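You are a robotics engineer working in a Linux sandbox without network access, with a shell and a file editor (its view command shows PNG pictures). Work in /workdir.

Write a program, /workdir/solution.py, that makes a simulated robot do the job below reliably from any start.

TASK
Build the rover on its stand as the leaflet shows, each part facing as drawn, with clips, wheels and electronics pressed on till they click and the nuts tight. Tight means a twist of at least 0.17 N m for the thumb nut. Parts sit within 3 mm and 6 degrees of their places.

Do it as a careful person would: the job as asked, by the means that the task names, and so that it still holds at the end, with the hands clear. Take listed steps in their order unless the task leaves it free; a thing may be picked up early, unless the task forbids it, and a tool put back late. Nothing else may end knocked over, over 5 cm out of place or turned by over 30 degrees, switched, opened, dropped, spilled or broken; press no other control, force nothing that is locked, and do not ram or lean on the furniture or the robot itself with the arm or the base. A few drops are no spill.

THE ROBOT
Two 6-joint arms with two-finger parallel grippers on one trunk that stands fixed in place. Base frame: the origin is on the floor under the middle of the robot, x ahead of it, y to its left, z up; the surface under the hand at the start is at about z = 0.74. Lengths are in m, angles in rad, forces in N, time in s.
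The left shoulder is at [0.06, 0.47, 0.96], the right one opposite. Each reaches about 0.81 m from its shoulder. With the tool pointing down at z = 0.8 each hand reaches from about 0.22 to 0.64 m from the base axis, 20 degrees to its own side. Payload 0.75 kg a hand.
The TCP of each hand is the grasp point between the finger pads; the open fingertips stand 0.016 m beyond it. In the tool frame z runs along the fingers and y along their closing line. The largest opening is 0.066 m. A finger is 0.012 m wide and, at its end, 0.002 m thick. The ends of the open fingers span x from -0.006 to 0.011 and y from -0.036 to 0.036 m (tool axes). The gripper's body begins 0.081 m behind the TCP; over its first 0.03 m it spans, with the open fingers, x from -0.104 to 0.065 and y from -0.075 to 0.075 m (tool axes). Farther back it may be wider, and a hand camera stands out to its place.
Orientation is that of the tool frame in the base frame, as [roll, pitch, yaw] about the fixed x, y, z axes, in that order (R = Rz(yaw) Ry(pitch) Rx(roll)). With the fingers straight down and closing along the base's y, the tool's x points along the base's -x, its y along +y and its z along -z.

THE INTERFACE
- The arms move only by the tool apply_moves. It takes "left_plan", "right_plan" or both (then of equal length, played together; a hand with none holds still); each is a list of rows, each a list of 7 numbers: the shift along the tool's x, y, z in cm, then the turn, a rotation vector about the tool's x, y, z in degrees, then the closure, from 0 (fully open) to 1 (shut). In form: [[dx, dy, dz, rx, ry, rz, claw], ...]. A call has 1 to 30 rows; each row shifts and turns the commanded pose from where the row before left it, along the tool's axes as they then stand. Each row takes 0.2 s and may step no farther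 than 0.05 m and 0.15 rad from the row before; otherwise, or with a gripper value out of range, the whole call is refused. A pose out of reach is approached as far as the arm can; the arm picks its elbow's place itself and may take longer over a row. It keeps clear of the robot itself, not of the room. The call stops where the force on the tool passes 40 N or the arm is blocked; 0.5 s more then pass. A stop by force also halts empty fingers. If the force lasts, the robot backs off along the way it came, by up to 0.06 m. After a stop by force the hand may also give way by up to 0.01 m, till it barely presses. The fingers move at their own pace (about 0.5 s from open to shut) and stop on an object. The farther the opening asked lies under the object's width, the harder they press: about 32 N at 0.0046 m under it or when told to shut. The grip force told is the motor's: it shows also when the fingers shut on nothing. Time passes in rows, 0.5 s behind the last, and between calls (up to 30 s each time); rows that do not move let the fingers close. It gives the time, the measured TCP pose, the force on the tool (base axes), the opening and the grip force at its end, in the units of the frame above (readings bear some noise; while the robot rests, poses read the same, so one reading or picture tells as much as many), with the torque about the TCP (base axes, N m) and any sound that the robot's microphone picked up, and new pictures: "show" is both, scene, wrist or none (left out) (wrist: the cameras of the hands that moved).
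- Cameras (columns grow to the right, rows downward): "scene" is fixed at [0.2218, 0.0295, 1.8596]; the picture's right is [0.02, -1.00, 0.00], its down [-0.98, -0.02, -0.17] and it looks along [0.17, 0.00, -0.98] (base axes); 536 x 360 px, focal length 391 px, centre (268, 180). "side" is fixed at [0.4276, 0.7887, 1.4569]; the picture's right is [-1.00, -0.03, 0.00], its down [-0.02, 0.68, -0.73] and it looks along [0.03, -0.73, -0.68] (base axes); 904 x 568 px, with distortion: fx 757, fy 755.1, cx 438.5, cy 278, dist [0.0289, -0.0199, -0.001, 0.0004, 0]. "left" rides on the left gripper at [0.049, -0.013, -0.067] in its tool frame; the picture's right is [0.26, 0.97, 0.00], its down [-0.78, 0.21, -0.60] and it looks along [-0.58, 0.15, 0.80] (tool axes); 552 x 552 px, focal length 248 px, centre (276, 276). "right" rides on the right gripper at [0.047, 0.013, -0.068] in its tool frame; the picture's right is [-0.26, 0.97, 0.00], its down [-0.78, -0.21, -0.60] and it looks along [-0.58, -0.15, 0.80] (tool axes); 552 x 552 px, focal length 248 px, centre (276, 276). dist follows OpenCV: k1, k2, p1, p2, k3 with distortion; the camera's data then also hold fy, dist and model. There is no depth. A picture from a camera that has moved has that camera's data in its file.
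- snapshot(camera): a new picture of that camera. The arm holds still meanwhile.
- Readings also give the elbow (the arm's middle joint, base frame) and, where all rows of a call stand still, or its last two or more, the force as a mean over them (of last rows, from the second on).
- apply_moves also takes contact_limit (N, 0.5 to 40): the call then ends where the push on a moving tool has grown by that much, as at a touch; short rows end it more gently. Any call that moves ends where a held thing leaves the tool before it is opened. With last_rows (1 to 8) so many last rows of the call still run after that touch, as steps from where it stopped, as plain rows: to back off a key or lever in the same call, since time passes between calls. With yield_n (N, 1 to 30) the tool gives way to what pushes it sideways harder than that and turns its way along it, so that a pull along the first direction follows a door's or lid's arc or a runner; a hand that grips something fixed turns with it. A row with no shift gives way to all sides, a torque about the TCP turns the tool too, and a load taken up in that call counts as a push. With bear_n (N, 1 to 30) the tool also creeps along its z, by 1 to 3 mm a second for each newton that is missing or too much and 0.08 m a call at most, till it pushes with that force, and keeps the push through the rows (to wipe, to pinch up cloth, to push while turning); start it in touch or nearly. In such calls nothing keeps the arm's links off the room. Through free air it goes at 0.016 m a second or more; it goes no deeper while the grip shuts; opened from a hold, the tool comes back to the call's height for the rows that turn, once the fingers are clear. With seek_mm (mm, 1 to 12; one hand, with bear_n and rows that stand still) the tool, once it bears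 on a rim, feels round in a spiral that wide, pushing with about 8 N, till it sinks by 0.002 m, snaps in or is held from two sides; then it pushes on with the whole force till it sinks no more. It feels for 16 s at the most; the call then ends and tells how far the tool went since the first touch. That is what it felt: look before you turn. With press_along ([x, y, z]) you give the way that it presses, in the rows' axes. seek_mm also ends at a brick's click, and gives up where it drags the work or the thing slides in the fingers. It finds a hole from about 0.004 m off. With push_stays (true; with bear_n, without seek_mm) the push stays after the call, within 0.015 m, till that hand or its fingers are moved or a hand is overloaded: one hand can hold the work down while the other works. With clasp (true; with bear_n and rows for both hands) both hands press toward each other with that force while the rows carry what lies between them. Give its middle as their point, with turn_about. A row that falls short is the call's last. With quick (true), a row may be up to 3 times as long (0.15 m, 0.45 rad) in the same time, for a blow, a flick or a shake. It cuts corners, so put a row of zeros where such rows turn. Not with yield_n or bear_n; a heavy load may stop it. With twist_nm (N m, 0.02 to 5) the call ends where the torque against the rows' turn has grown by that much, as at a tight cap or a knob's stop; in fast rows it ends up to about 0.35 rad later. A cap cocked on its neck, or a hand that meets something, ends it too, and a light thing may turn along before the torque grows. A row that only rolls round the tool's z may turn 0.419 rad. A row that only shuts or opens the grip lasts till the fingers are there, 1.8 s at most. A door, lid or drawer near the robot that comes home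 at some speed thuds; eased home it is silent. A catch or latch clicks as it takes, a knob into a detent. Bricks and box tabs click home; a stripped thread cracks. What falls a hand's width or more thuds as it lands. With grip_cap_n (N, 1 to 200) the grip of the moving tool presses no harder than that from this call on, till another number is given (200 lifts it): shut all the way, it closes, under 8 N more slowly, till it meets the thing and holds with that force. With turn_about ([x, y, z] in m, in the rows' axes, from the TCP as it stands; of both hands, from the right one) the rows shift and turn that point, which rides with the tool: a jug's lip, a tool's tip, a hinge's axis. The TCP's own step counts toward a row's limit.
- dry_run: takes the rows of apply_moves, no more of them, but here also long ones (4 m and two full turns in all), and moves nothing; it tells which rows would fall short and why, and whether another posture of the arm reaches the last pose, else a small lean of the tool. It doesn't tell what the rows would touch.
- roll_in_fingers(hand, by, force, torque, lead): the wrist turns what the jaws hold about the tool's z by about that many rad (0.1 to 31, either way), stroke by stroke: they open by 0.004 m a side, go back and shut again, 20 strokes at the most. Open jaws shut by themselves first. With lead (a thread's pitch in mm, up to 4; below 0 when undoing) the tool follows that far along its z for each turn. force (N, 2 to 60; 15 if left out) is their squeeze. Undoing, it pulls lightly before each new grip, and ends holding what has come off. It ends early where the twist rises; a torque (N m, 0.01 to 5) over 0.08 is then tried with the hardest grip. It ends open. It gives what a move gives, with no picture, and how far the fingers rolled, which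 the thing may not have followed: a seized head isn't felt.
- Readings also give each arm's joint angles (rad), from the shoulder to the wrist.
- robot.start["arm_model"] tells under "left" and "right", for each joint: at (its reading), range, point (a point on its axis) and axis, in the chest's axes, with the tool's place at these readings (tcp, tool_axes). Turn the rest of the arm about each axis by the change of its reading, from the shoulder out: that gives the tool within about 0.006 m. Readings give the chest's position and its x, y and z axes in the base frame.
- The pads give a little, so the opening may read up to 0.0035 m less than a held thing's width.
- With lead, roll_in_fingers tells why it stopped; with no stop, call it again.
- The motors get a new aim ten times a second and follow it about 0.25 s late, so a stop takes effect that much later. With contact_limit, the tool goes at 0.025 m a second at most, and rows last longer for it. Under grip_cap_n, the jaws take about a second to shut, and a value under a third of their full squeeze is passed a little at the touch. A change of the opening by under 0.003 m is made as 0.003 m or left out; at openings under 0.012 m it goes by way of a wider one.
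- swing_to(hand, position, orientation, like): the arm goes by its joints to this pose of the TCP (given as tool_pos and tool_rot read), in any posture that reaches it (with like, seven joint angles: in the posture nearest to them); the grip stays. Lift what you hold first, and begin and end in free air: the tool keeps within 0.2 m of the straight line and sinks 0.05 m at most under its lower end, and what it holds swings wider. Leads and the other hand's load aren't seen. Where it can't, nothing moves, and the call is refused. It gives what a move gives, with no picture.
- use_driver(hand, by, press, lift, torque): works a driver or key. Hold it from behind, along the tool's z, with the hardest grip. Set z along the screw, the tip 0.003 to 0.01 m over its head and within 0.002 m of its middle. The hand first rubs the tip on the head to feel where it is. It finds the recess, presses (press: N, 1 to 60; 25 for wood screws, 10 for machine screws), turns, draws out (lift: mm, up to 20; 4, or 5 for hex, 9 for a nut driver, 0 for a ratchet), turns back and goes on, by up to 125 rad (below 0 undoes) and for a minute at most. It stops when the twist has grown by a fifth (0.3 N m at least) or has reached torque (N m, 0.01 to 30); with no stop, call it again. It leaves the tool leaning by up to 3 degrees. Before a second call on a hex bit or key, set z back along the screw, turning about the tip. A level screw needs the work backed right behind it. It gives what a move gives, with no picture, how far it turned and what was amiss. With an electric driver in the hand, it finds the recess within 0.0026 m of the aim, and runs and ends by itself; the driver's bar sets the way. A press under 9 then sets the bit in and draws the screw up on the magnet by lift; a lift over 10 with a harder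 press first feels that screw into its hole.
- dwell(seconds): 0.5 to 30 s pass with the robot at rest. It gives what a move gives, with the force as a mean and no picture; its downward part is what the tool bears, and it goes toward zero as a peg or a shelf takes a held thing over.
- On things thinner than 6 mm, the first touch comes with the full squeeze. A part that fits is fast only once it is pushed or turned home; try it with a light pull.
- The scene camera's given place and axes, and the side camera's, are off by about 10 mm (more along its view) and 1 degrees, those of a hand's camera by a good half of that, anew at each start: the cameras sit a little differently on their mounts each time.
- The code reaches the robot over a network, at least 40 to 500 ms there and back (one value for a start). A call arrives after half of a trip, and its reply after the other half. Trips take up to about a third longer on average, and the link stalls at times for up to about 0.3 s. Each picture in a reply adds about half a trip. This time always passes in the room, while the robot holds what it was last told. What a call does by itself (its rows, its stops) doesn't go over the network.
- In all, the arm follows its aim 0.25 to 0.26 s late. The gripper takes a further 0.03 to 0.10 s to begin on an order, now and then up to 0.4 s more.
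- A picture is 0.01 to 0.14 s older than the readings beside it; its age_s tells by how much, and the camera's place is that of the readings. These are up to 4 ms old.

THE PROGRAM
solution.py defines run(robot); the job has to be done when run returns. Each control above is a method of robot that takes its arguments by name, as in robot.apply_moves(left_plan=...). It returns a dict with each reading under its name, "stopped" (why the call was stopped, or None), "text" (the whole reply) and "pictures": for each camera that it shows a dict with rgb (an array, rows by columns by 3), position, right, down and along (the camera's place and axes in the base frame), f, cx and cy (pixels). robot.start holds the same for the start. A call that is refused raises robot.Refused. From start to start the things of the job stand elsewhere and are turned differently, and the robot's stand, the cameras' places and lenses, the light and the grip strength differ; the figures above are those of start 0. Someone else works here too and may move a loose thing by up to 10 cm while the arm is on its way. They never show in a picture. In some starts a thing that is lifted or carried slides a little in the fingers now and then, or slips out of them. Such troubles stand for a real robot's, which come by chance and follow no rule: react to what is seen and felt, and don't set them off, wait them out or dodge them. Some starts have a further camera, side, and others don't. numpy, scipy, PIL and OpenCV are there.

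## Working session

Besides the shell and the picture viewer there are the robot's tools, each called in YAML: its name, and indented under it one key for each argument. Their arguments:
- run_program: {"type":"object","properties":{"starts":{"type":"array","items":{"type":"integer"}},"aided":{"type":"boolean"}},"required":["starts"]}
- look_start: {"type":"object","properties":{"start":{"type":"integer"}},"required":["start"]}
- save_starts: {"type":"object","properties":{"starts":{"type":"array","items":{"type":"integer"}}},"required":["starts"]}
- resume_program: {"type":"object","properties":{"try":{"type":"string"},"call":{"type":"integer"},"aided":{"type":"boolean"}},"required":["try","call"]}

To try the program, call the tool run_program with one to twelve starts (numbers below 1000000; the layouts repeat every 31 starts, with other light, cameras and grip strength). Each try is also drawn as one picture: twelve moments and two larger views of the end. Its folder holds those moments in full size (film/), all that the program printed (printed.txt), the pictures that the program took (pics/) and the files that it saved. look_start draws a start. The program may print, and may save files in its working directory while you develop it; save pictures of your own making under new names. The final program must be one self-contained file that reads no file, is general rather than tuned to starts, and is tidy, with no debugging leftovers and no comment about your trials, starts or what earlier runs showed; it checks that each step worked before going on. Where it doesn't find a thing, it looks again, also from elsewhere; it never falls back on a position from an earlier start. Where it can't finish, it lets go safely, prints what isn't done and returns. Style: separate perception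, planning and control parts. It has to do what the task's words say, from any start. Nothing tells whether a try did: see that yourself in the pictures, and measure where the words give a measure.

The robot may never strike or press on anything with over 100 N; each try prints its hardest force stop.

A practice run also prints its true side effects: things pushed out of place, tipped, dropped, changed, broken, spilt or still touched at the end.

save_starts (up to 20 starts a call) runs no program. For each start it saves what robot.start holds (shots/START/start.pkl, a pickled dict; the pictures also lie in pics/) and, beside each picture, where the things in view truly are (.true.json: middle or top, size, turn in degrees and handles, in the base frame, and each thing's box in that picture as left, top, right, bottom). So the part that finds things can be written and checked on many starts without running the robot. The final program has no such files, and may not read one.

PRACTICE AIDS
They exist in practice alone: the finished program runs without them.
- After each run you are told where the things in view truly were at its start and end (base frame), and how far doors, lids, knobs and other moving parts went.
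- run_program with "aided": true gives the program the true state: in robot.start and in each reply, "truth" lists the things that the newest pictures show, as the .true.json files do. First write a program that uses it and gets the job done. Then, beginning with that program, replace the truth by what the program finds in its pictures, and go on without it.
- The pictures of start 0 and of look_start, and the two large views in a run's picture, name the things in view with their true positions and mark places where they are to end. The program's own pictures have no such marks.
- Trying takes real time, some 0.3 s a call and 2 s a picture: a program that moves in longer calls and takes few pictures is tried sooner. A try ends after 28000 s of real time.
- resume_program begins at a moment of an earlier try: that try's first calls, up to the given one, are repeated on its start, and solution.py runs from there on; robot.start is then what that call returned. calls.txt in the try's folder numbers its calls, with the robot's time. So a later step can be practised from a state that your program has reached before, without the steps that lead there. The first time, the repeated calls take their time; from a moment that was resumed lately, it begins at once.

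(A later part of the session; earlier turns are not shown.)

run_program:
  starts: [0]
  aided: true

```text
start 0: the program ran to its end; ended at 18 s after 12 calls; force stops 0; side effects: none; picture: runs/004_start0/film.png
truly, at the start (base frame, m): rover chassis middle [0.584, 0.314, 0.784], turned -96.0 degrees; upper deck middle [0.668, -0.33, 0.765], turned 2.0 degrees; rover battery middle [0.585, 0.181, 0.75], turned -88.0 degrees; rover motor middle [0.372, 0.109, 0.751], turned 47.0 degrees; rover motor middle [0.399, 0.015, 0.751], turned -163.0 degrees; tall spacer middle [0.636, 0.149, 0.761], turned 151.0 degrees; tall spacer middle [0.539, 0.22, 0.761], turned -65.0 degrees; tall spacer middle [0.405, 0.345, 0.761], turned -101.0 degrees; tall spacer middle [0.38, 0.204, 0.761], turned -132.0 degrees; rover wheel middle [0.33, 0.387, 0.776], turned -177.0 degrees; motor clip middle [0.32, 0.008, 0.748], turned 66.0 degrees; rover wheel middle [0.398, -0.272, 0.776], turned -12.0 degrees; motor clip middle [0.49, 0.208, 0.748], turned 84.0 degrees; thumb nut middle [0.653, 0.106, 0.746], turned 108.0 degrees; thumb nut middle [0.563, -0.291, 0.746], turned 57.0 degrees; thumb nut middle [0.485, -0.33, 0.746], turned -10.0 degrees
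truly, at the end (base frame, m): rover chassis middle [0.584, 0.314, 0.784], turned -96.0 degrees; upper deck middle [0.668, -0.33, 0.765], turned 2.0 degrees; rover battery middle [0.585, 0.181, 0.75], turned -88.0 degrees; rover motor middle [0.372, 0.109, 0.751], turned 47.0 degrees; rover motor middle [0.399, 0.015, 0.751], turned -163.0 degrees; tall spacer middle [0.636, 0.149, 0.761], turned 151.0 degrees; tall spacer middle [0.539, 0.22, 0.761], turned -65.0 degrees; tall spacer middle [0.405, 0.345, 0.761], turned -101.0 degrees; tall spacer middle [0.38, 0.204, 0.761], turned -132.0 degrees; rover wheel middle [0.33, 0.387, 0.776], turned -177.0 degrees; motor clip middle [0.32, 0.008, 0.748], turned 66.0 degrees; rover wheel middle [0.398, -0.272, 0.776], turned -12.0 degrees; motor clip middle [0.49, 0.208, 0.748], turned 84.0 degrees; thumb nut middle [0.653, 0.106, 0.746], turned 108.0 degrees; thumb nut middle [0.563, -0.291, 0.746], turned 57.0 degrees; thumb nut middle [0.485, -0.33, 0.746], turned -10.0 degrees
_reduce_ex__', '__repr__', '__setattr__', '__sizeof__', '__static_attributes__', '__str__', '__subclasshook__', '__weakref__', '_answer', '_n', 'start']
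[[ 2.56502764e-01 -7.74359409e-01 -5.78386188e-01]
 [ 9.66513166e-01  2.06061307e-01  1.52758757e-01]
 [ 8.95038918e-04 -5.98250970e-01  8.01323424e-01]] [ 0.04989527 -0.01240057 -0.06701707]
[-0.85275691  0.11922431  0.50851865]
left cmd [0.6261 0.2059 0.9941] err mm [1.4 1.6 0.4] deg [-0.12  0.54  0.41] None [-15.8, 8.4, -4.4] 2.1
time_s: 2.1
left_tool_pos: [0.6275, 0.2075, 0.9945]
left_tool_rot: [3.04, 0.374, 2.732]
left_ft_force: [-15.8, 8.4, -4.4]
left_torque: [-0.03, -0.18, 0.03]
left_width: 0.0659
left_gripper_force: 0.0
left_joint angles: [0.473, 0.815, 0.0, 0.564, -0.126, 1.398, 0.08]
left_elbow: [0.2909, 0.352, 1.1221]
right_tool_pos: [0.2827, -0.0556, 1.058]
right_tool_rot: [-3.128, -0.005, -3.14]
right_ft_force: [-3.2, -4.0, -2.2]
right_torque: [0.2, -0.1, 0.02]
right_width: 0.0659
right_gripper_force: 0.0
right_joint angles: [1.079, 0.424, 0.0, 0.984, -0.002, 1.751, 1.075]
right_elbow: [0.144, -0.3139, 1.2091]
left joints allow a turn about the tool's z of: [3.142, -2.967]
chest position: [-0.0, -0.0, 0.9601]
chest axes: [[1.0, 0.0, 0.0], [0.0, 1.0, 0.0], [0.0, 0.0, 1.0]]
left cmd [0.8435 0.3269 1.0057] err mm [-199.5 -110.8   -9.9] deg [-0.28  0.43  0.31] None [-5.4, 3.0, 0.5] 3.3
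left cmd [0.8299 0.2298 1.0057] err mm [-187.4  -17.4  -10.6] deg [-0.28  0.43 -0.09] None [-5.4, 3.0, 0.6] 4.5
left cmd [0.8158 0.1286 1.0057] err mm [-176.2   77.5  -10.8] deg [-0.48  0.52 -0.23] None [-3.8, 2.1, 0.9] 5.6
left cmd [0.8022 0.0315 1.0057] err mm [-163.   173.   -11.6] deg [-0.48  0.52 -0.18] None [-2.8, 2.8, 2.1] 6.7
left cmd [0.759  0.0369 0.932 ] err mm [-164.4  172.5  -26. ] deg [0.35 1.59 0.07] None [16.9, -8.6, -0.4] 8.6
left cmd [0.7726 0.134  0.932 ] err mm [-164.4  176.   -25. ] deg [0.11 1.32 0.31] None [14.4, -4.9, -0.9] 10.2
left cmd [0.7867 0.2352 0.932 ] err mm [-166.5  174.7  -25.4] deg [-0.26  1.42  0.28] None [10.6, -0.9, -2.2] 11.7
left cmd [0.8003 0.3323 0.932 ] err mm [-167.2  175.3  -13.9] deg [-0.6   0.38  0.32] None [-12.4, -0.6, -1.6] 13.2
left cmd [0.7795 0.3349 0.8965] err mm [-167.1  170.6  -25.2] deg [-0.84  1.55 -0.12] None [13.4, 1.1, -3.3] 14.6
left cmd [0.7618 0.2083 0.8965] err mm [-167.5  171.9  -22.9] deg [-0.54  1.3  -0.26] None [10.8, -2.3, -3.4] 16.3
left cmd [0.7441 0.0817 0.8965] err mm [-168.1  171.3  -10.1] deg [-0.47  0.26 -0.25] None [-10.3, 3.4, 0.6] 18.0
```

```bash
cd /workdir; ls runs/004_start0 runs/004_start0/pics; cat runs/004_start0/calls.txt; head -c 1500 runs/004_start0/printed.txt
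```

```text
runs/004_start0:
calls.txt
film
film.png
pics
printed.txt
solution.py

runs/004_start0/pics:
000_left.json
000_left.png
000_right.json
000_right.png
000_scene.json
000_scene.png
000_side.json
000_side.png
001_left.json
001_left.png
002_left.json
002_left.png
003_left.json
003_left.png
004_left.json
004_left.png
006_left.json
006_left.png
007_left.json
007_left.png
008_left.json
008_left.png
009_left.json
009_left.png
011_left.json
011_left.png
012_left.json
012_left.png
013_left.json
013_left.png
014_left.json
014_left.png
1 2.1 s apply_moves
2 3.3 s apply_moves
3 4.5 s apply_moves
4 5.6 s apply_moves
5 6.7 s apply_moves
6 8.6 s apply_moves
7 10.2 s apply_moves
8 11.7 s apply_moves
9 13.2 s apply_moves
10 14.6 s apply_moves
11 16.3 s apply_moves
12 18.0 s apply_moves
['Refused', '__class__', '__delattr__', '__dict__', '__dir__', '__doc__', '__eq__', '__firstlineno__', '__format__', '__ge__', '__getattr__', '__getattribute__', '__getstate__', '__gt__', '__hash__', '__init__', '__init_subclass__', '__le__', '__lt__', '__module__', '__ne__', '__new__', '__reduce__', '__reduce_ex__', '__repr__', '__setattr__', '__sizeof__', '__static_attributes__', '__str__', '__subclasshook__', '__weakref__', '_answer', '_n', 'start']
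[[ 2.56502764e-01 -7.74359409e-01 -5.78386188e-01]
 [ 9.66513166e-01  2.06061307e-01  1.52758757e-01]
 [ 8.95038918e-04 -5.98250970e-01  8.01323424e-01]] [ 0.04989527 -0.01240057 -0.06701707]
[-0.85275691  0.11922431  0.50851865]
left cmd [0.6261 0.2059 0.9941] err mm [1.4 1.6 0.4] deg [-0.12  0.54  0.41] None [-15.8, 8.4, -4.4] 2.1
time_s: 2.1
left_tool_pos: [0.6275, 0.2075, 0.9945]
left_tool_rot: [3.04, 0.374, 2.732]
left_ft_force: [-15.8, 8.4, -4.4]
left_torque: [-0.03, -0.18, 0.03]
left_width: 0.0659
left_gripper_force: 0.0
left_joint angles: [0.473, 0.815, 0.0, 0.564, -0.126, 1.398, 0.08]
left_elbow: [0.2909, 0.352, 1.1221]
right_tool_pos: [0.2827, -0.0556, 1.058]
right_tool_rot: [-3.128, -0.005, -3.14]
right_ft_force: [-3.2, -4.0, -2.2]
right_torque: [0.2, -0.1, 0.02]
right_width: 0.0659
right_gripper_force: 0.0
right_joint angles: [1.079, 0.424, 0.0, 0.984, -0.002, 1.751, 1.075]
right_elbow: [0.144, -0.3139, 1.2091]
left joints allow a turn about the tool's z of: [3.142, -2.967]
chest position: [-0.0, -0.0, 0.9601]
chest
```

View /workdir/runs/004_start0/film.png

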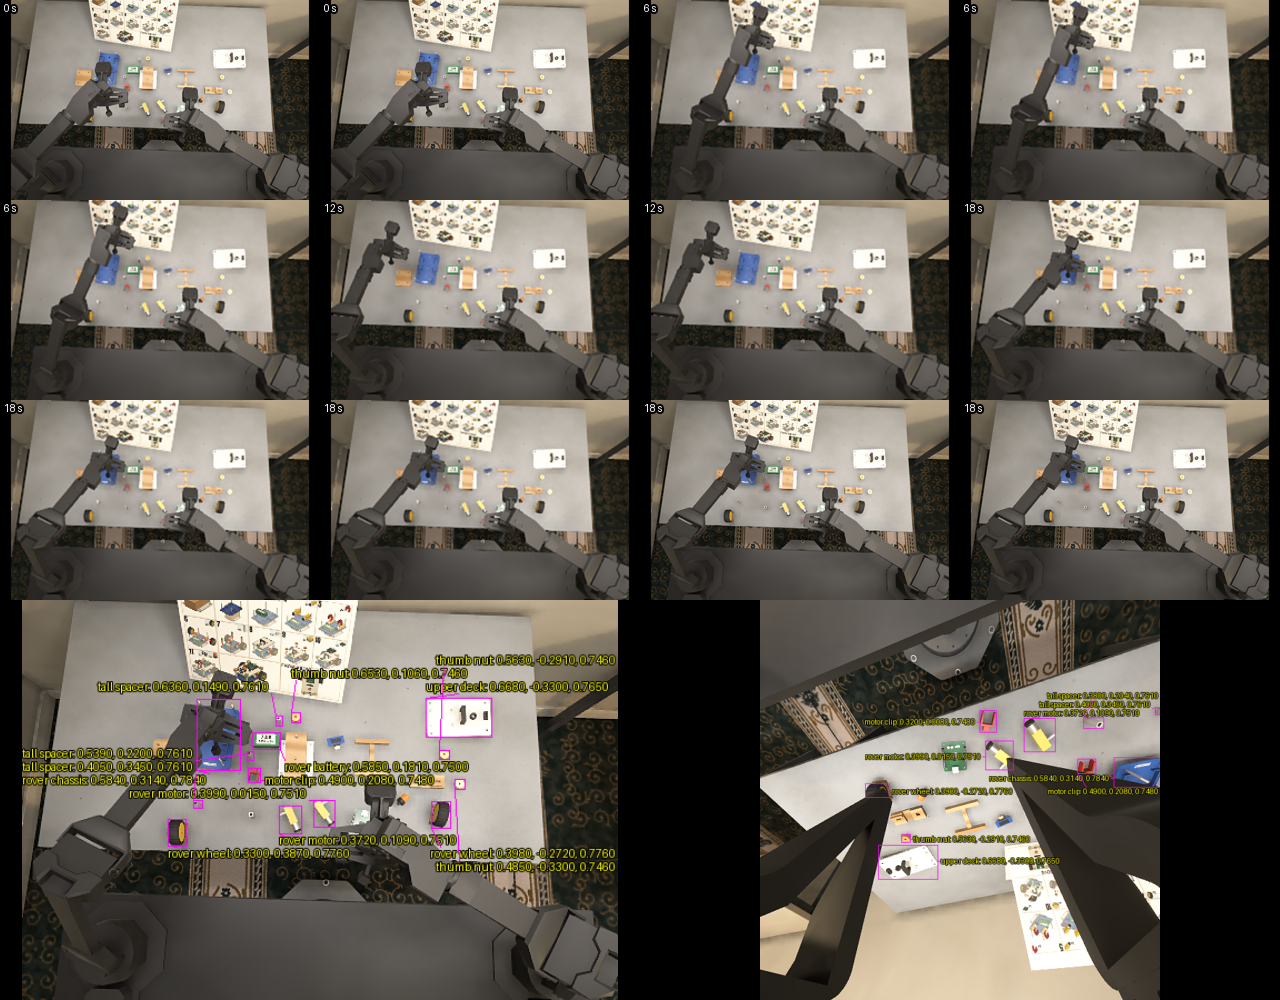

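```bash
cd /workdir; cat > tmp/lst2.py <<'E'
import json,glob,collections,pickle
import numpy as np
def things(s):
    seen={}
    for f in glob.glob(f'shots/{s}/pics/*.true.json'):
        for t in json.load(open(f))['things']:
            seen[(t['name'],tuple(t['centre']))]=t
    return list(seen.values())
if __name__=='__main__':
  for s in range(31):
    T=things(s)
    print(s,' | '.join(f"{t['name'].split()[-1][:4]} {t['centre'][0]:.2f},{t['centre'][1]:.2f},{t['yaw']:.0f}"+(f",t{t['tilt']}" if t['name']=='upper deck' else '') for t in sorted(T,key=lambda t:t['name']) if t['name'] in('rover chassis','upper deck','rover battery','rover motor','rover wheel')))
E
python3 tmp/lst2.py;  python3 -c "
import cv2,numpy as np
ims=[cv2.imread(f'shots/{i}/pics/000_scene.png') for i in range(31)]
H=360;W=536
for k in range(4):
    o=np.zeros((H*3,W*3,3),np.uint8)
    for j,im in enumerate(ims[k*9:k*9+9]):
        o[(j//3)*H:(j//3)*H+im.shape[0],(j%3)*W:(j%3)*W+im.shape[1]]=im
    cv2.imwrite(f'tmp/scenes{k}.png',o)
"
```

```text
0 batt 0.58,0.18,-88 | chas 0.58,0.31,-96 | moto 0.37,0.11,47 | moto 0.40,0.01,-163 | whee 0.33,0.39,-177 | whee 0.40,-0.27,-12 | deck 0.67,-0.33,2,t6
1 batt 0.60,0.35,94 | chas 0.56,0.07,-98 | moto 0.40,0.02,8 | moto 0.43,-0.15,179 | whee 0.42,0.25,148 | whee 0.36,-0.46,-7 | deck 0.68,-0.53,142,t0
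2 batt 0.39,0.13,81 | chas 0.55,0.13,-95 | moto 0.39,0.02,50 | moto 0.40,-0.21,156 | whee 0.41,0.26,166 | whee 0.41,-0.38,-28 | deck 0.57,-0.22,-70,t7
3 batt 0.31,0.17,-177 | chas 0.50,0.18,-90 | moto 0.30,0.10,39 | moto 0.37,-0.02,157 | whee 0.34,0.36,-169 | whee 0.35,-0.35,12 | deck 0.58,-0.41,-50,t0
4 batt 0.32,-0.04,-51 | chas 0.45,0.16,-90 | moto 0.27,0.10,10 | moto 0.30,-0.14,171 | whee 0.24,0.18,143 | whee 0.27,-0.40,-1 | deck 0.46,-0.26,-97,t0
5 batt 0.28,0.26,84 | chas 0.54,0.20,-95 | moto 0.34,0.06,5 | moto 0.32,-0.14,169 | whee 0.38,0.30,-169 | whee 0.34,-0.31,16 | deck 0.49,-0.21,-102,t0
6 batt 0.30,0.08,69 | chas 0.52,0.24,-93 | moto 0.36,0.20,-8 | moto 0.29,-0.03,154 | whee 0.29,0.38,179 | whee 0.34,-0.22,-15 | deck 0.70,-0.26,148,t0
7 batt 0.32,0.23,49 | chas 0.48,0.18,-96 | moto 0.30,0.11,14 | moto 0.30,0.02,-169 | whee 0.30,0.35,169 | whee 0.34,-0.38,28 | deck 0.59,-0.40,-177,t0
8 batt 0.38,-0.07,-38 | chas 0.39,0.20,-80 | moto 0.24,0.12,28 | moto 0.35,-0.18,166 | whee 0.30,0.38,-180 | whee 0.33,-0.25,1 | deck 0.62,-0.41,132,t0
9 batt 0.49,0.44,88 | chas 0.59,0.18,-83 | moto 0.41,0.12,27 | moto 0.37,-0.07,149 | whee 0.39,0.34,165 | whee 0.38,-0.35,-6 | deck 0.53,-0.16,76,t0
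10 batt 0.40,0.42,-151 | chas 0.38,0.16,-84 | moto 0.27,0.04,-11 | moto 0.30,-0.17,128 | whee 0.33,0.34,163 | whee 0.34,-0.27,19 | deck 0.59,-0.46,-152,t8
11 batt 0.27,0.15,-80 | chas 0.48,0.10,-88 | moto 0.24,0.07,19 | moto 0.25,-0.12,161 | whee 0.29,0.32,-172 | whee 0.28,-0.43,-29 | deck 0.43,-0.15,89,t9
12 batt 0.63,0.36,-11 | chas 0.47,0.27,-87 | moto 0.30,0.03,3 | moto 0.30,-0.05,162 | whee 0.29,0.40,173 | whee 0.36,-0.29,-3 | deck 0.64,-0.30,-79,t0
13 batt 0.55,0.33,-126 | chas 0.43,0.17,-88 | moto 0.30,-0.07,47 | moto 0.32,-0.14,155 | whee 0.25,0.22,-168 | whee 0.31,-0.40,-10 | deck 0.62,-0.40,-55,t0
14 batt 0.55,-0.06,106 | chas 0.42,0.16,-84 | moto 0.28,0.04,4 | moto 0.30,-0.11,163 | whee 0.23,0.28,170 | whee 0.26,-0.29,-9 | deck 0.42,-0.26,-103,t0
15 batt 0.54,0.39,57 | chas 0.45,0.22,-91 | moto 0.25,0.09,-4 | moto 0.30,-0.02,-164 | whee 0.24,0.39,-161 | whee 0.24,-0.28,-20 | deck 0.58,-0.30,119,t0
16 batt 0.30,0.51,-120 | chas 0.41,0.32,-85 | moto 0.28,0.21,33 | moto 0.29,0.12,-163 | whee 0.30,0.43,-178 | whee 0.24,-0.12,-7 | deck 0.52,-0.23,-173,t8
17 batt 0.34,0.06,2 | chas 0.50,0.13,-92 | moto 0.35,-0.11,1 | moto 0.45,-0.21,124 | whee 0.47,0.31,-157 | whee 0.37,-0.44,18 | deck 0.58,-0.23,18,t0
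18 batt 0.52,0.12,35 | chas 0.44,0.24,-89 | moto 0.33,0.14,18 | moto 0.36,-0.01,132 | whee 0.24,0.28,163 | whee 0.23,-0.31,-17 | deck 0.62,-0.29,-16,t7
19 batt 0.51,0.47,-95 | chas 0.53,0.22,-96 | moto 0.29,0.10,32 | moto 0.32,-0.03,122 | whee 0.37,0.28,165 | whee 0.32,-0.31,11 | deck 0.48,-0.13,-123,t0
20 batt 0.40,0.51,27 | chas 0.41,0.27,-97 | moto 0.27,0.14,-12 | moto 0.25,-0.01,144 | whee 0.26,0.27,-167 | whee 0.26,-0.29,2 | deck 0.49,-0.10,163,t7
21 batt 0.37,0.58,84 | chas 0.48,0.26,-108 | moto 0.30,0.23,6 | moto 0.40,0.04,150 | whee 0.32,0.44,179 | whee 0.36,-0.24,16 | deck 0.58,-0.05,20,t9
22 batt 0.34,0.20,78 | chas 0.50,0.12,-92 | moto 0.25,-0.02,20 | moto 0.25,-0.09,147 | whee 0.33,0.30,159 | whee 0.25,-0.31,-25 | deck 0.48,-0.25,-177,t0
23 batt 0.28,-0.02,21 | chas 0.36,0.16,-92 | moto 0.24,0.06,23 | moto 0.25,-0.15,148 | whee 0.26,0.29,-171 | whee 0.27,-0.27,30 | deck 0.47,-0.21,112,t7
24 batt 0.49,0.59,26 | chas 0.52,0.25,-94 | moto 0.34,0.15,9 | moto 0.37,0.01,-164 | whee 0.41,0.37,178 | whee 0.34,-0.23,-16 | deck 0.57,-0.06,-101,t0
25 batt 0.28,0.29,-134 | chas 0.43,0.30,-112 | moto 0.24,0.21,22 | moto 0.33,0.06,-179 | whee 0.28,0.46,144 | whee 0.31,-0.28,1 | deck 0.41,-0.10,-94,t8
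26 batt 0.39,-0.12,132 | chas 0.48,0.10,-77 | moto 0.29,-0.02,42 | moto 0.31,-0.20,163 | whee 0.38,0.24,155 | whee 0.30,-0.41,-23 | deck 0.56,-0.48,-25,t0
27 batt 0.33,0.36,84 | chas 0.47,0.32,-84 | moto 0.26,0.19,20 | moto 0.32,-0.10,137 | whee 0.33,0.49,167 | whee 0.31,-0.24,-17 | deck 0.57,-0.30,-92,t0
28 batt 0.36,0.17,152 | chas 0.51,0.20,-87 | moto 0.33,0.10,21 | moto 0.34,-0.11,145 | whee 0.35,0.39,169 | whee 0.36,-0.38,-32 | deck 0.71,-0.31,-67,t10
29 batt 0.34,0.20,5 | chas 0.49,0.16,-67 | moto 0.38,0.02,41 | moto 0.33,-0.10,149 | whee 0.32,0.28,-157 | whee 0.33,-0.34,-26 | deck 0.57,-0.40,-125,t0
30 batt 0.43,0.59,32 | chas 0.50,0.32,-82 | moto 0.39,0.19,2 | moto 0.29,0.04,163 | whee 0.30,0.47,-176 | whee 0.33,-0.23,-31 | deck 0.58,-0.07,-168,t0
```

View /workdir/tmp/scenes1.png

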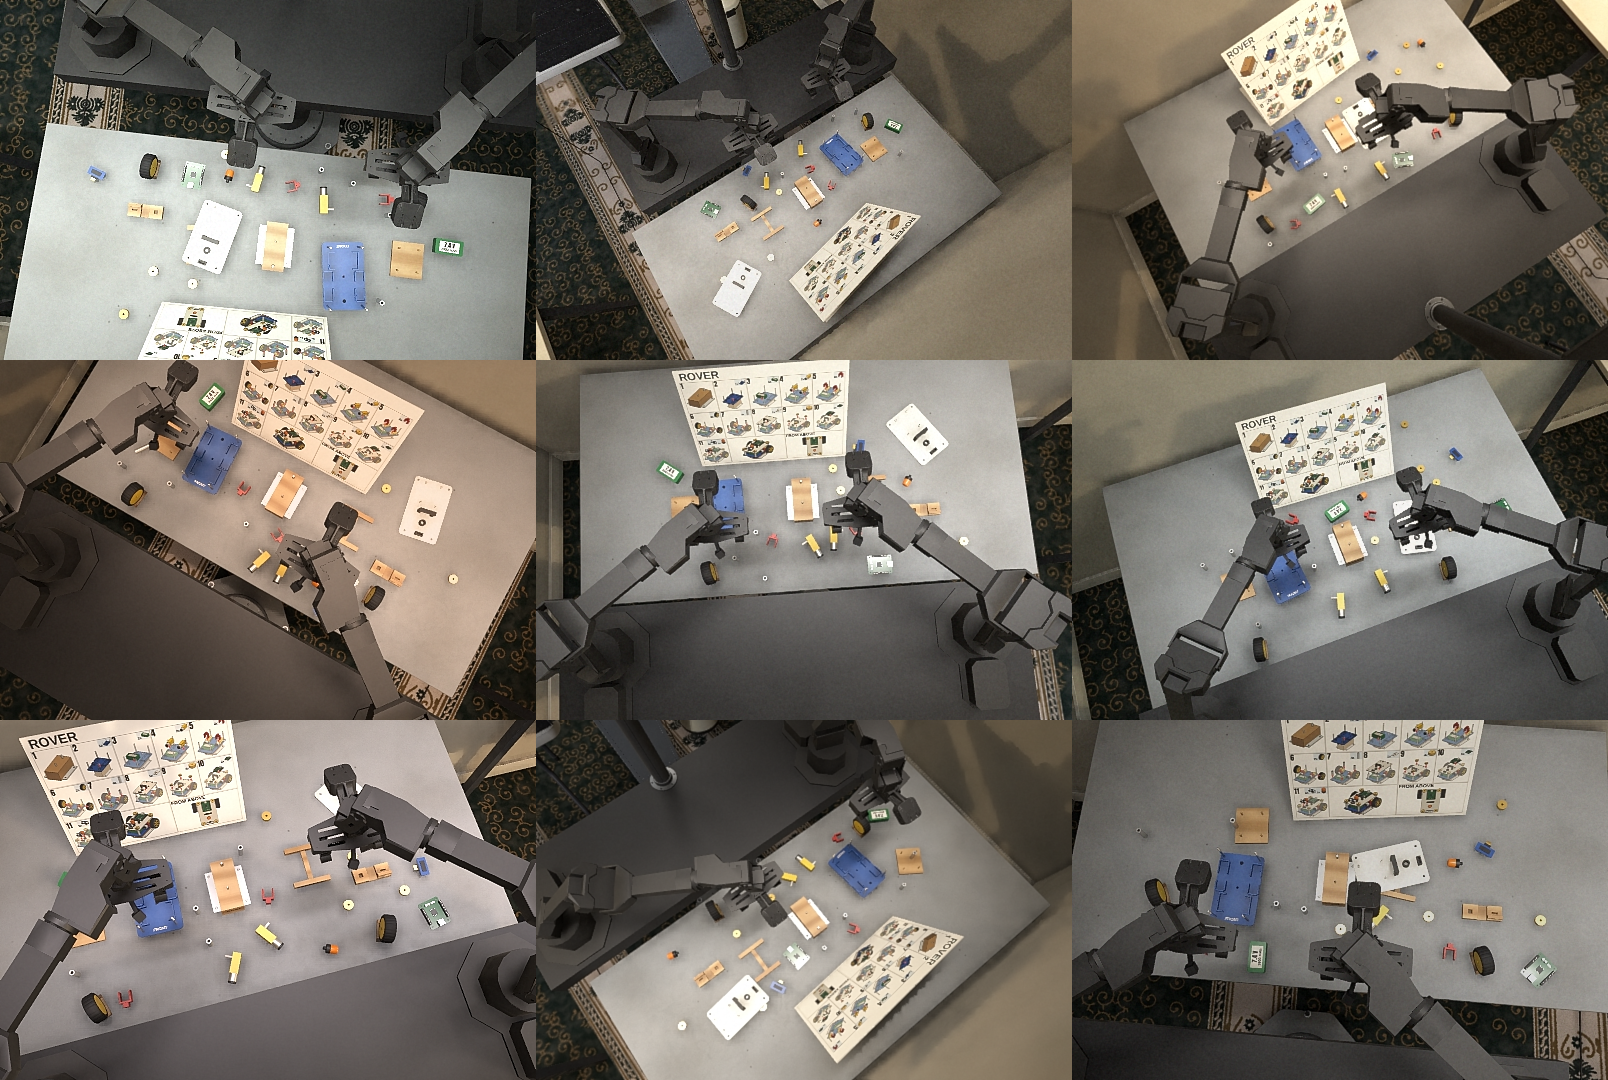

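```bash
cd /workdir; python3 -c "
import cv2,numpy as np
a=cv2.imread('shots/23/pics/000_side.png');b=cv2.resize(cv2.imread('shots/23/pics/000_scene.png'),None,fx=2,fy=2,interpolation=cv2.INTER_CUBIC)
o=np.zeros((720,904+1072,3),np.uint8);o[:568,:904]=a;o[:,904:]=b
cv2.imwrite('tmp/a.png',o)"
```

```text
(no output)
```

View /workdir/tmp/a.png

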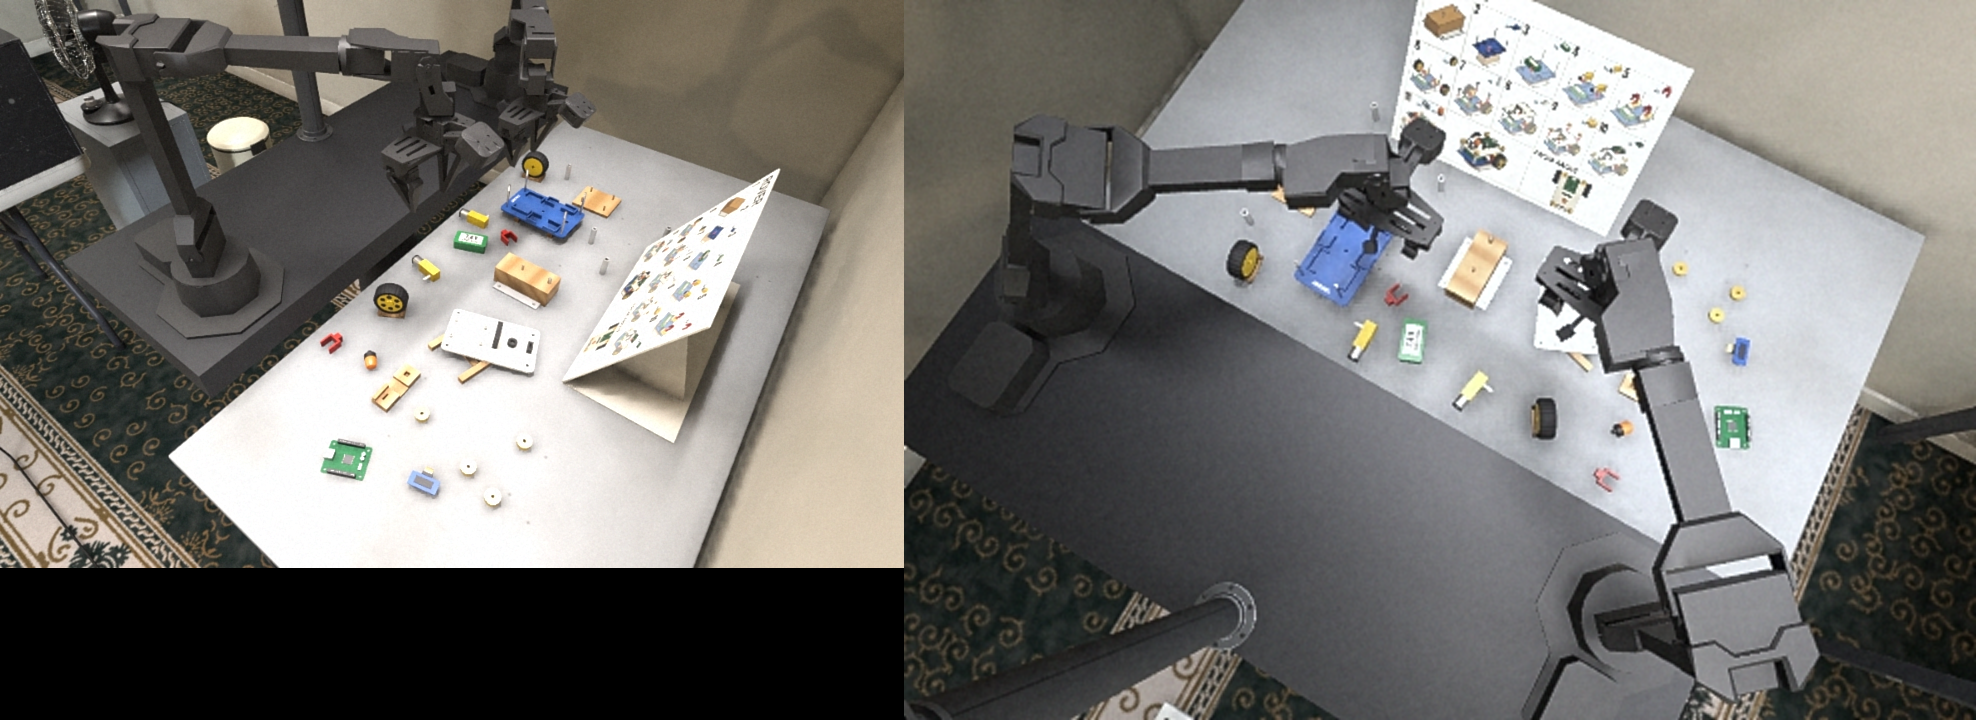

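```bash
cd /workdir; cat > tmp/k.py <<'E'
import pickle,numpy as np
from scipy.spatial.transform import Rotation as Rot
np.set_printoptions(precision=4,suppress=True)
st=pickle.load(open('shots/23/start.pkl','rb'))
def ray(c,u,v):
    d=np.array(c['along'])+np.array(c['right'])*(u-c['cx'])/c['f']+np.array(c['down'])*(v-c['cy'])/c['f']
    return np.array(c['position']),d/np.linalg.norm(d)
def tri(rs):
    A=sum(np.eye(3)-np.outer(d,d) for p,d in rs);b=sum((np.eye(3)-np.outer(d,d))@p for p,d in rs)
    return np.linalg.solve(A,b)
P=st['pictures']
print(tri([ray(P['scene'],(1620-904)/2,243/2),ray(P['side'],562,380)]))
print(tri([ray(P['scene'],(1692-904)/2,69/2),ray(P['side'],709,328)]))
p,d=ray(P['scene'],(1500-904)/2,183/2);print(p+d*(0.747-p[2])/d[2])
for h in ['left','right']:
    m=st['arm_model'][h]
    q=np.array(m['at']);pts=np.array(m['point']);ax=np.array(m['axis'])
    T=np.eye(4);T[:3,:3]=np.array(m['tool_axes']).T;T[:3,3]=m['tcp']
    # zero pose
    def scr(a,p,t):
        M=np.eye(4)
        if np.linalg.norm(a)<.1:return M
        M[:3,:3]=Rot.from_rotvec(a/np.linalg.norm(a)*t).as_matrix();M[:3,3]=p-M[:3,:3]@p;return M
    M=np.eye(4)
    for i in range(7):
        print(h,i,M[:3,:3]@pts[i]+M[:3,3],M[:3,:3]@ax[i],m['range'][i])
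        M=M@scr(ax[i],pts[i],-q[i])
    print(M@T)
E
python3 tmp/k.py
```

```text
[ 0.6034 -0.2287  0.7549]
[ 0.762  -0.1994  0.9939]
[0.6007 0.0024 0.747 ]
left 0 [ 0.06    0.47   -0.0481] [ 0.  0. -1.] [-3.05433, 3.05433]
left 1 [0.06 0.47 0.  ] [-0.  1.  0.] [-1.81514, 1.22173]
left 2 [0.06 0.47 0.  ] [0. 0. 0.] [0.0, 0.0]
left 3 [0.1195 0.47   0.3   ] [-0.  1. -0.] [0.03491, 3.10669]
left 4 [0.1195 0.47   0.5   ] [-0.0002 -0.     -1.0001] [-3.05433, 3.05433]
left 5 [0.1196 0.47   0.6   ] [-0.0002  1.      0.    ] [-1.8326, 2.19911]
left 6 [0.1196 0.47   0.7048] [-0.0001  0.     -1.    ] [-3.05433, 3.05433]
[[ 1.      0.0007 -0.0007  0.1195]
 [-0.0007  1.     -0.      0.47  ]
 [ 0.0007  0.0001  1.      0.7998]
 [ 0.      0.      0.      1.    ]]
right 0 [ 0.06  -0.47  -0.048] [0. 0. 1.] [-3.05433, 3.05433]
right 1 [ 0.06 -0.47  0.  ] [0. 1. 0.] [-1.81514, 1.22173]
right 2 [ 0.06 -0.47  0.  ] [0. 0. 0.] [0.0, 0.0]
right 3 [ 0.1196 -0.47    0.3   ] [0. 1. 0.] [0.03491, 3.10669]
right 4 [ 0.1196 -0.47    0.5   ] [-0.      0.0001  1.    ] [-3.05433, 3.05433]
right 5 [ 0.1195 -0.47    0.6   ] [ 0.0001  1.     -0.    ] [-1.8326, 2.19911]
right 6 [ 0.1196 -0.47    0.7048] [-0.0001  0.0001  1.    ] [-3.05433, 3.05433]
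[[ 1.     -0.0008 -0.0009  0.1195]
 [ 0.0008  1.      0.0001 -0.47  ]
 [ 0.0009 -0.0001  1.      0.7998]
 [ 0.      0.      0.      1.    ]]
```

```bash
cd /workdir; mkdir -p dev; cat > dev/xlib.py <<'E'
import numpy as np, pickle, time
from scipy.spatial.transform import Rotation as Rot
np.set_printoptions(precision=4,suppress=True,linewidth=200)
def unit(v):
    v=np.asarray(v,float);return v/np.linalg.norm(v)
def rotv(v): return Rot.from_rotvec(v).as_matrix()
def logr(R): return Rot.from_matrix(R).as_rotvec()
def Rz(a): return rotv([0,0,a])
def Ry(a): return rotv([0,a,0])
def Rx(a): return rotv([a,0,0])
SH={'left':np.array([0.06,0.47,0.96]),'right':np.array([0.06,-0.47,0.96])}
def ik(h,p,R):
    w=np.asarray(p)-0.2*R[:,2]-SH[h]
    q1=np.arctan2(w[1],w[0]);r=np.hypot(w[0],w[1]);d=np.linalg.norm(w)
    a=np.hypot(.3,.0596);b=.3;off=np.arctan2(.0596,.3)
    if d>a+b-0.002: return None
    e=np.arccos(np.clip((d*d-a*a-b*b)/(2*a*b),-1,1))
    q3=e+off
    q2=np.arctan2(r,w[2])-np.arctan2(b*np.sin(e),a+b*np.cos(e))-off
    M=(Rz(q1)@Ry(q2+q3)).T@R
    q5=np.arccos(np.clip(M[2,2],-1,1));q4=np.arctan2(M[1,2],M[0,2]);q6=np.arctan2(M[2,1],-M[2,0])
    return np.array([q1,q2,q3,q4,q5,q6])
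def pose(r,h): return np.array(r[h+'_tool_pos']),Rot.from_euler('xyz',r[h+'_tool_rot']).as_matrix()
class A:
    def __init__(s,robot,h):
        s.robot=robot;s.h=h;s.p,s.R=pose(robot.start,h);s.c=0
        cam=robot.start['pictures'].get(h)
        sg=1 if h=='left' else -1
        Rc=np.array([[0.26*sg,0.97,0],[-0.78,0.21*sg,-0.6],[-0.58,0.15*sg,0.8]]).T;s.pc=np.array([0.049,-0.013*sg,-0.067])
        U,_,V=np.linalg.svd(Rc);s.Rc=U@V
    def go(s,p,R,c=None,hold=0,step=0.04,**k):
        p=np.array(p,float)
        if c is not None: s.c=c
        if ik(s.h,p,R) is None: print('unreachable',p);return None
        rv=logr(s.R.T@R)
        n=int(max(1,np.ceil(np.linalg.norm(p-s.p)/step),np.ceil(np.linalg.norm(rv)/0.14)))
        rows=[];Rc=s.R
        for i in range(n):
            rows.append(list(Rc.T@(p-s.p)/n*100)+list(np.degrees(rv/n))+[s.c]);Rc=Rc@rotv(rv/n)
        rows+=[[0]*6+[s.c]]*hold
        while len(rows)>30:
            s.robot.apply_moves(**{s.h+'_plan':rows[:30]});rows=rows[30:]
        r=s.robot.apply_moves(**{s.h+'_plan':rows},**k)
        s.p,s.R=p,R
        q,Q=pose(r,s.h)
        print(s.h,'cmd',p.round(4),'err mm',((q-p)*1000).round(1),'deg',np.degrees(logr(Q@R.T)).round(2),r['stopped'],r[s.h+'_ft_force'],r[s.h+'_width'],r['time_s'])
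        s.last=r
        return r
    def lookpose(s,t,d,dist,roll=0):
        d=unit(d)
        right=unit(np.cross(d,[0,0,-1.]));down=np.cross(d,right)
        R=np.array([right,down,d]).T@Rz(roll)@s.Rc.T
        return np.array(t)-d*dist-R@s.pc,R
E
cat > dev/x1.py <<'E'
def run(robot):
    L=A(robot,'left');Rr=A(robot,'right')
    Rr.go([0.3,-0.4,1.05],Rr.R)
    b=np.array([0.6034,-0.2287,0.75]);a=b+np.array([-0.03,0.42,0]);up=np.array([0.158,0.015,0.245])
    n=-unit(np.cross(b-a,up))
    print(n)
    r=L.go(*L.lookpose((a+b)/2+up*0.5,n,0.3),show='wrist')
    def look(H,u,v,dist):
        t=a+(b-a)*u+up*v
        for el in [0,10,20,30,40]:
            for f in [0,0.3,0.6]:
                d=unit(n+f*unit((t-SH[H.h])*[1,1,0]));d=rotv(unit(np.cross(d,[0,0,1]))*np.radians(el))@d
                p,R=H.lookpose(t+[0,0,0.02],d,dist)
                if ik(H.h,p+0.01*unit(p-SH[H.h]),R) is not None and p[2]>0.835:
                    print(u,v,el,f)
                    return H.go(p,R,show='wrist')
        print('none',u,v)
    for v,u in [(0.75,0.12),(0.75,0.32),(0.75,0.5),(0.45,0.5),(0.45,0.32),(0.45,0.12),(0.3,0.15),(0.3,0.42)]:
        look(L,u,v,0.125)
    L.go([0.35,0.35,1.05],L.R)
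    for v,u in [(0.75,0.88),(0.75,0.68),(0.45,0.68),(0.45,0.88),(0.3,0.7)]:
        look(Rr,u,v,0.125)
E
cat dev/xlib.py dev/x1.py > solution.py
```

```text
(no output)
```

run_program:
  starts: [23]

```text
start 23: the program ran to its end; ended at 26 s after 14 calls; force stops 0; side effects: none; picture: runs/005_start23/film.png
truly, at the start (base frame, m): rover chassis middle [0.357, 0.157, 0.784], turned -92.0 degrees; upper deck middle [0.465, -0.215, 0.767], turned 112.0 degrees; rover battery middle [0.28, -0.018, 0.75], turned 21.0 degrees; rover motor middle [0.238, 0.063, 0.751], turned 23.0 degrees; rover motor middle [0.25, -0.149, 0.751], turned 148.0 degrees; tall spacer middle [0.612, 0.25, 0.761], turned -140.0 degrees; tall spacer middle [0.487, 0.151, 0.761], turned -4.0 degrees; tall spacer middle [0.547, 0.078, 0.761], turned 103.0 degrees; tall spacer middle [0.33, 0.336, 0.761], turned 149.0 degrees; rover wheel middle [0.258, 0.294, 0.776], turned -171.0 degrees; motor clip middle [0.335, 0.048, 0.748], turned -112.0 degrees; rover wheel middle [0.267, -0.266, 0.776], turned 30.0 degrees; motor clip middle [0.235, -0.394, 0.748], turned 174.0 degrees; thumb nut middle [0.568, -0.437, 0.746], turned -140.0 degrees; thumb nut middle [0.614, -0.351, 0.746], turned 77.0 degrees; thumb nut middle [0.457, -0.41, 0.746], turned 39.0 degrees
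truly, at the end (base frame, m): rover chassis middle [0.357, 0.157, 0.784], turned -92.0 degrees; upper deck middle [0.465, -0.215, 0.767], turned 112.0 degrees; rover battery middle [0.28, -0.018, 0.75], turned 21.0 degrees; rover motor middle [0.238, 0.063, 0.751], turned 23.0 degrees; rover motor middle [0.25, -0.149, 0.751], turned 148.0 degrees; tall spacer middle [0.612, 0.25, 0.761], turned -140.0 degrees; tall spacer middle [0.487, 0.151, 0.761], turned -4.0 degrees; tall spacer middle [0.547, 0.078, 0.761], turned 103.0 degrees; tall spacer middle [0.33, 0.336, 0.761], turned 149.0 degrees; rover wheel middle [0.258, 0.294, 0.776], turned -171.0 degrees; motor clip middle [0.335, 0.048, 0.748], turned -112.0 degrees; rover wheel middle [0.267, -0.266, 0.776], turned 30.0 degrees; motor clip middle [0.235, -0.394, 0.748], turned 174.0 degrees; thumb nut middle [0.568, -0.437, 0.746], turned -140.0 degrees; thumb nut middle [0.614, -0.351, 0.746], turned 77.0 degrees; thumb nut middle [0.457, -0.41, 0.746], turned 39.0 degrees
right cmd [ 0.3  -0.4   1.05] err mm [ 1.2  2.5 -0.4] deg [ 0.41 -0.11 -0.13] None [5.7, 1.6, 1.9] 0.066 1.7
[ 0.8372  0.0598 -0.5436]
unreachable [ 0.4869 -0.024   0.9904]
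0.12 0.75 10 0.3
left cmd [0.6564 0.1549 0.9657] err mm [-1.4  2.9 -0.3] deg [-0.43  0.88  0.43] None [-14.6, 9.9, -2.3] 0.066 4.2
0.32 0.75 20 0.6
left cmd [0.6613 0.076  0.9555] err mm [-2.2 -0.1  0.2] deg [-0.19  0.62 -0.17] None [-15.1, 12.9, -0.7] 0.066 5.9
none 0.5 0.75
0.5 0.45 30 0.6
left cmd [ 0.62   -0.0023  0.8752] err mm [-3.5 -1.2  0.9] deg [-0.04  0.8  -0.21] None [-10.3, 12.5, 3.7] 0.066 7.4
0.32 0.45 10 0.3
left cmd [0.6152 0.0677 0.8924] err mm [ -1.9   2.1 -17.7] deg [1.05 1.18 0.01] None [0.1, 0.3, -4.3] 0.066 9.0
0.12 0.45 0 0.3
left cmd [0.6117 0.1505 0.8989] err mm [  0.2   1.1 -13.4] deg [0.14 0.9  0.25] None [16.5, -10.8, -2.7] 0.066 10.5
0.15 0.3 0 0
left cmd [0.5913 0.1305 0.8663] err mm [-2.  -0.4  1.8] deg [-0.03  0.13 -0.41] None [-15.5, 10.8, -1.4] 0.066 11.8
0.42 0.3 10 0.6
left cmd [0.5945 0.0287 0.8526] err mm [-2.5 -0.6  1.2] deg [ 0.12  0.44 -0.14] None [-12.7, 12.8, 2.2] 0.066 13.6
left cmd [0.35 0.35 1.05] err mm [1.5 0.2 0.8] deg [-0.58 -0.4  -0.25] None [5.0, -3.0, 1.9] 0.066 16.8
0.88 0.75 10 0.3
right cmd [ 0.6796 -0.1736  0.9655] err mm [ 0.8 -0.7 -1.4] deg [0.01 0.66 0.  ] None [-15.6, -9.4, -2.3] 0.066 20.1
0.68 0.75 20 0.6
right cmd [ 0.6728 -0.0938  0.9552] err mm [ 0.1  1.5 -6.1] deg [-0.08  0.77 -0.08] None [6.2, 4.5, 1.6] 0.066 21.6
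0.68 0.45 0 0.6
right cmd [ 0.6284 -0.098   0.8957] err mm [ 1.4 -1.3 -0.1] deg [-0.11 -0.05 -0.01] None [-12.8, -8.9, -0.2] 0.066 23.1
0.88 0.45 0 0.3
right cmd [ 0.6348 -0.1779  0.8986] err mm [  0.6  -0.8 -17.4] deg [-0.6   1.31 -0.19] None [17.2, 10.5, -1.7] 0.066 24.6
0.7 0.3 0 0.3
right cmd [ 0.606  -0.1056  0.862 ] err mm [-1.5  1.8 -0.6] deg [0.16 0.31 0.19] None [-13.9, -10.2, -0.8] 0.066 26.0
```

```bash
cd /workdir; ls runs/005_start23/pics/*.png; python3 -c "
import cv2,numpy as np,glob
fs=[f for f in sorted(glob.glob('runs/005_start23/pics/*.png')) if '000_' not in f]
ims=[cv2.imread(f)[::-1,::-1] for f in fs]
for k in range(2):
    o=np.zeros((552*2,552*3,3),np.uint8)
    for j,im in enumerate(ims[k*6:k*6+6]):
        o[(j//3)*552:(j//3+1)*552,(j%3)*552:(j%3+1)*552]=im
    cv2.imwrite(f'tmp/a{k}.png',o)
"
```

```text
runs/005_start23/pics/000_left.png
runs/005_start23/pics/000_right.png
runs/005_start23/pics/000_scene.png
runs/005_start23/pics/000_side.png
runs/005_start23/pics/002_left.png
runs/005_start23/pics/003_left.png
runs/005_start23/pics/005_left.png
runs/005_start23/pics/006_left.png
runs/005_start23/pics/007_left.png
runs/005_start23/pics/008_left.png
runs/005_start23/pics/010_left.png
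runs/005_start23/pics/013_right.png
runs/005_start23/pics/014_right.png
runs/005_start23/pics/015_right.png
runs/005_start23/pics/017_right.png
runs/005_start23/pics/018_right.png
```

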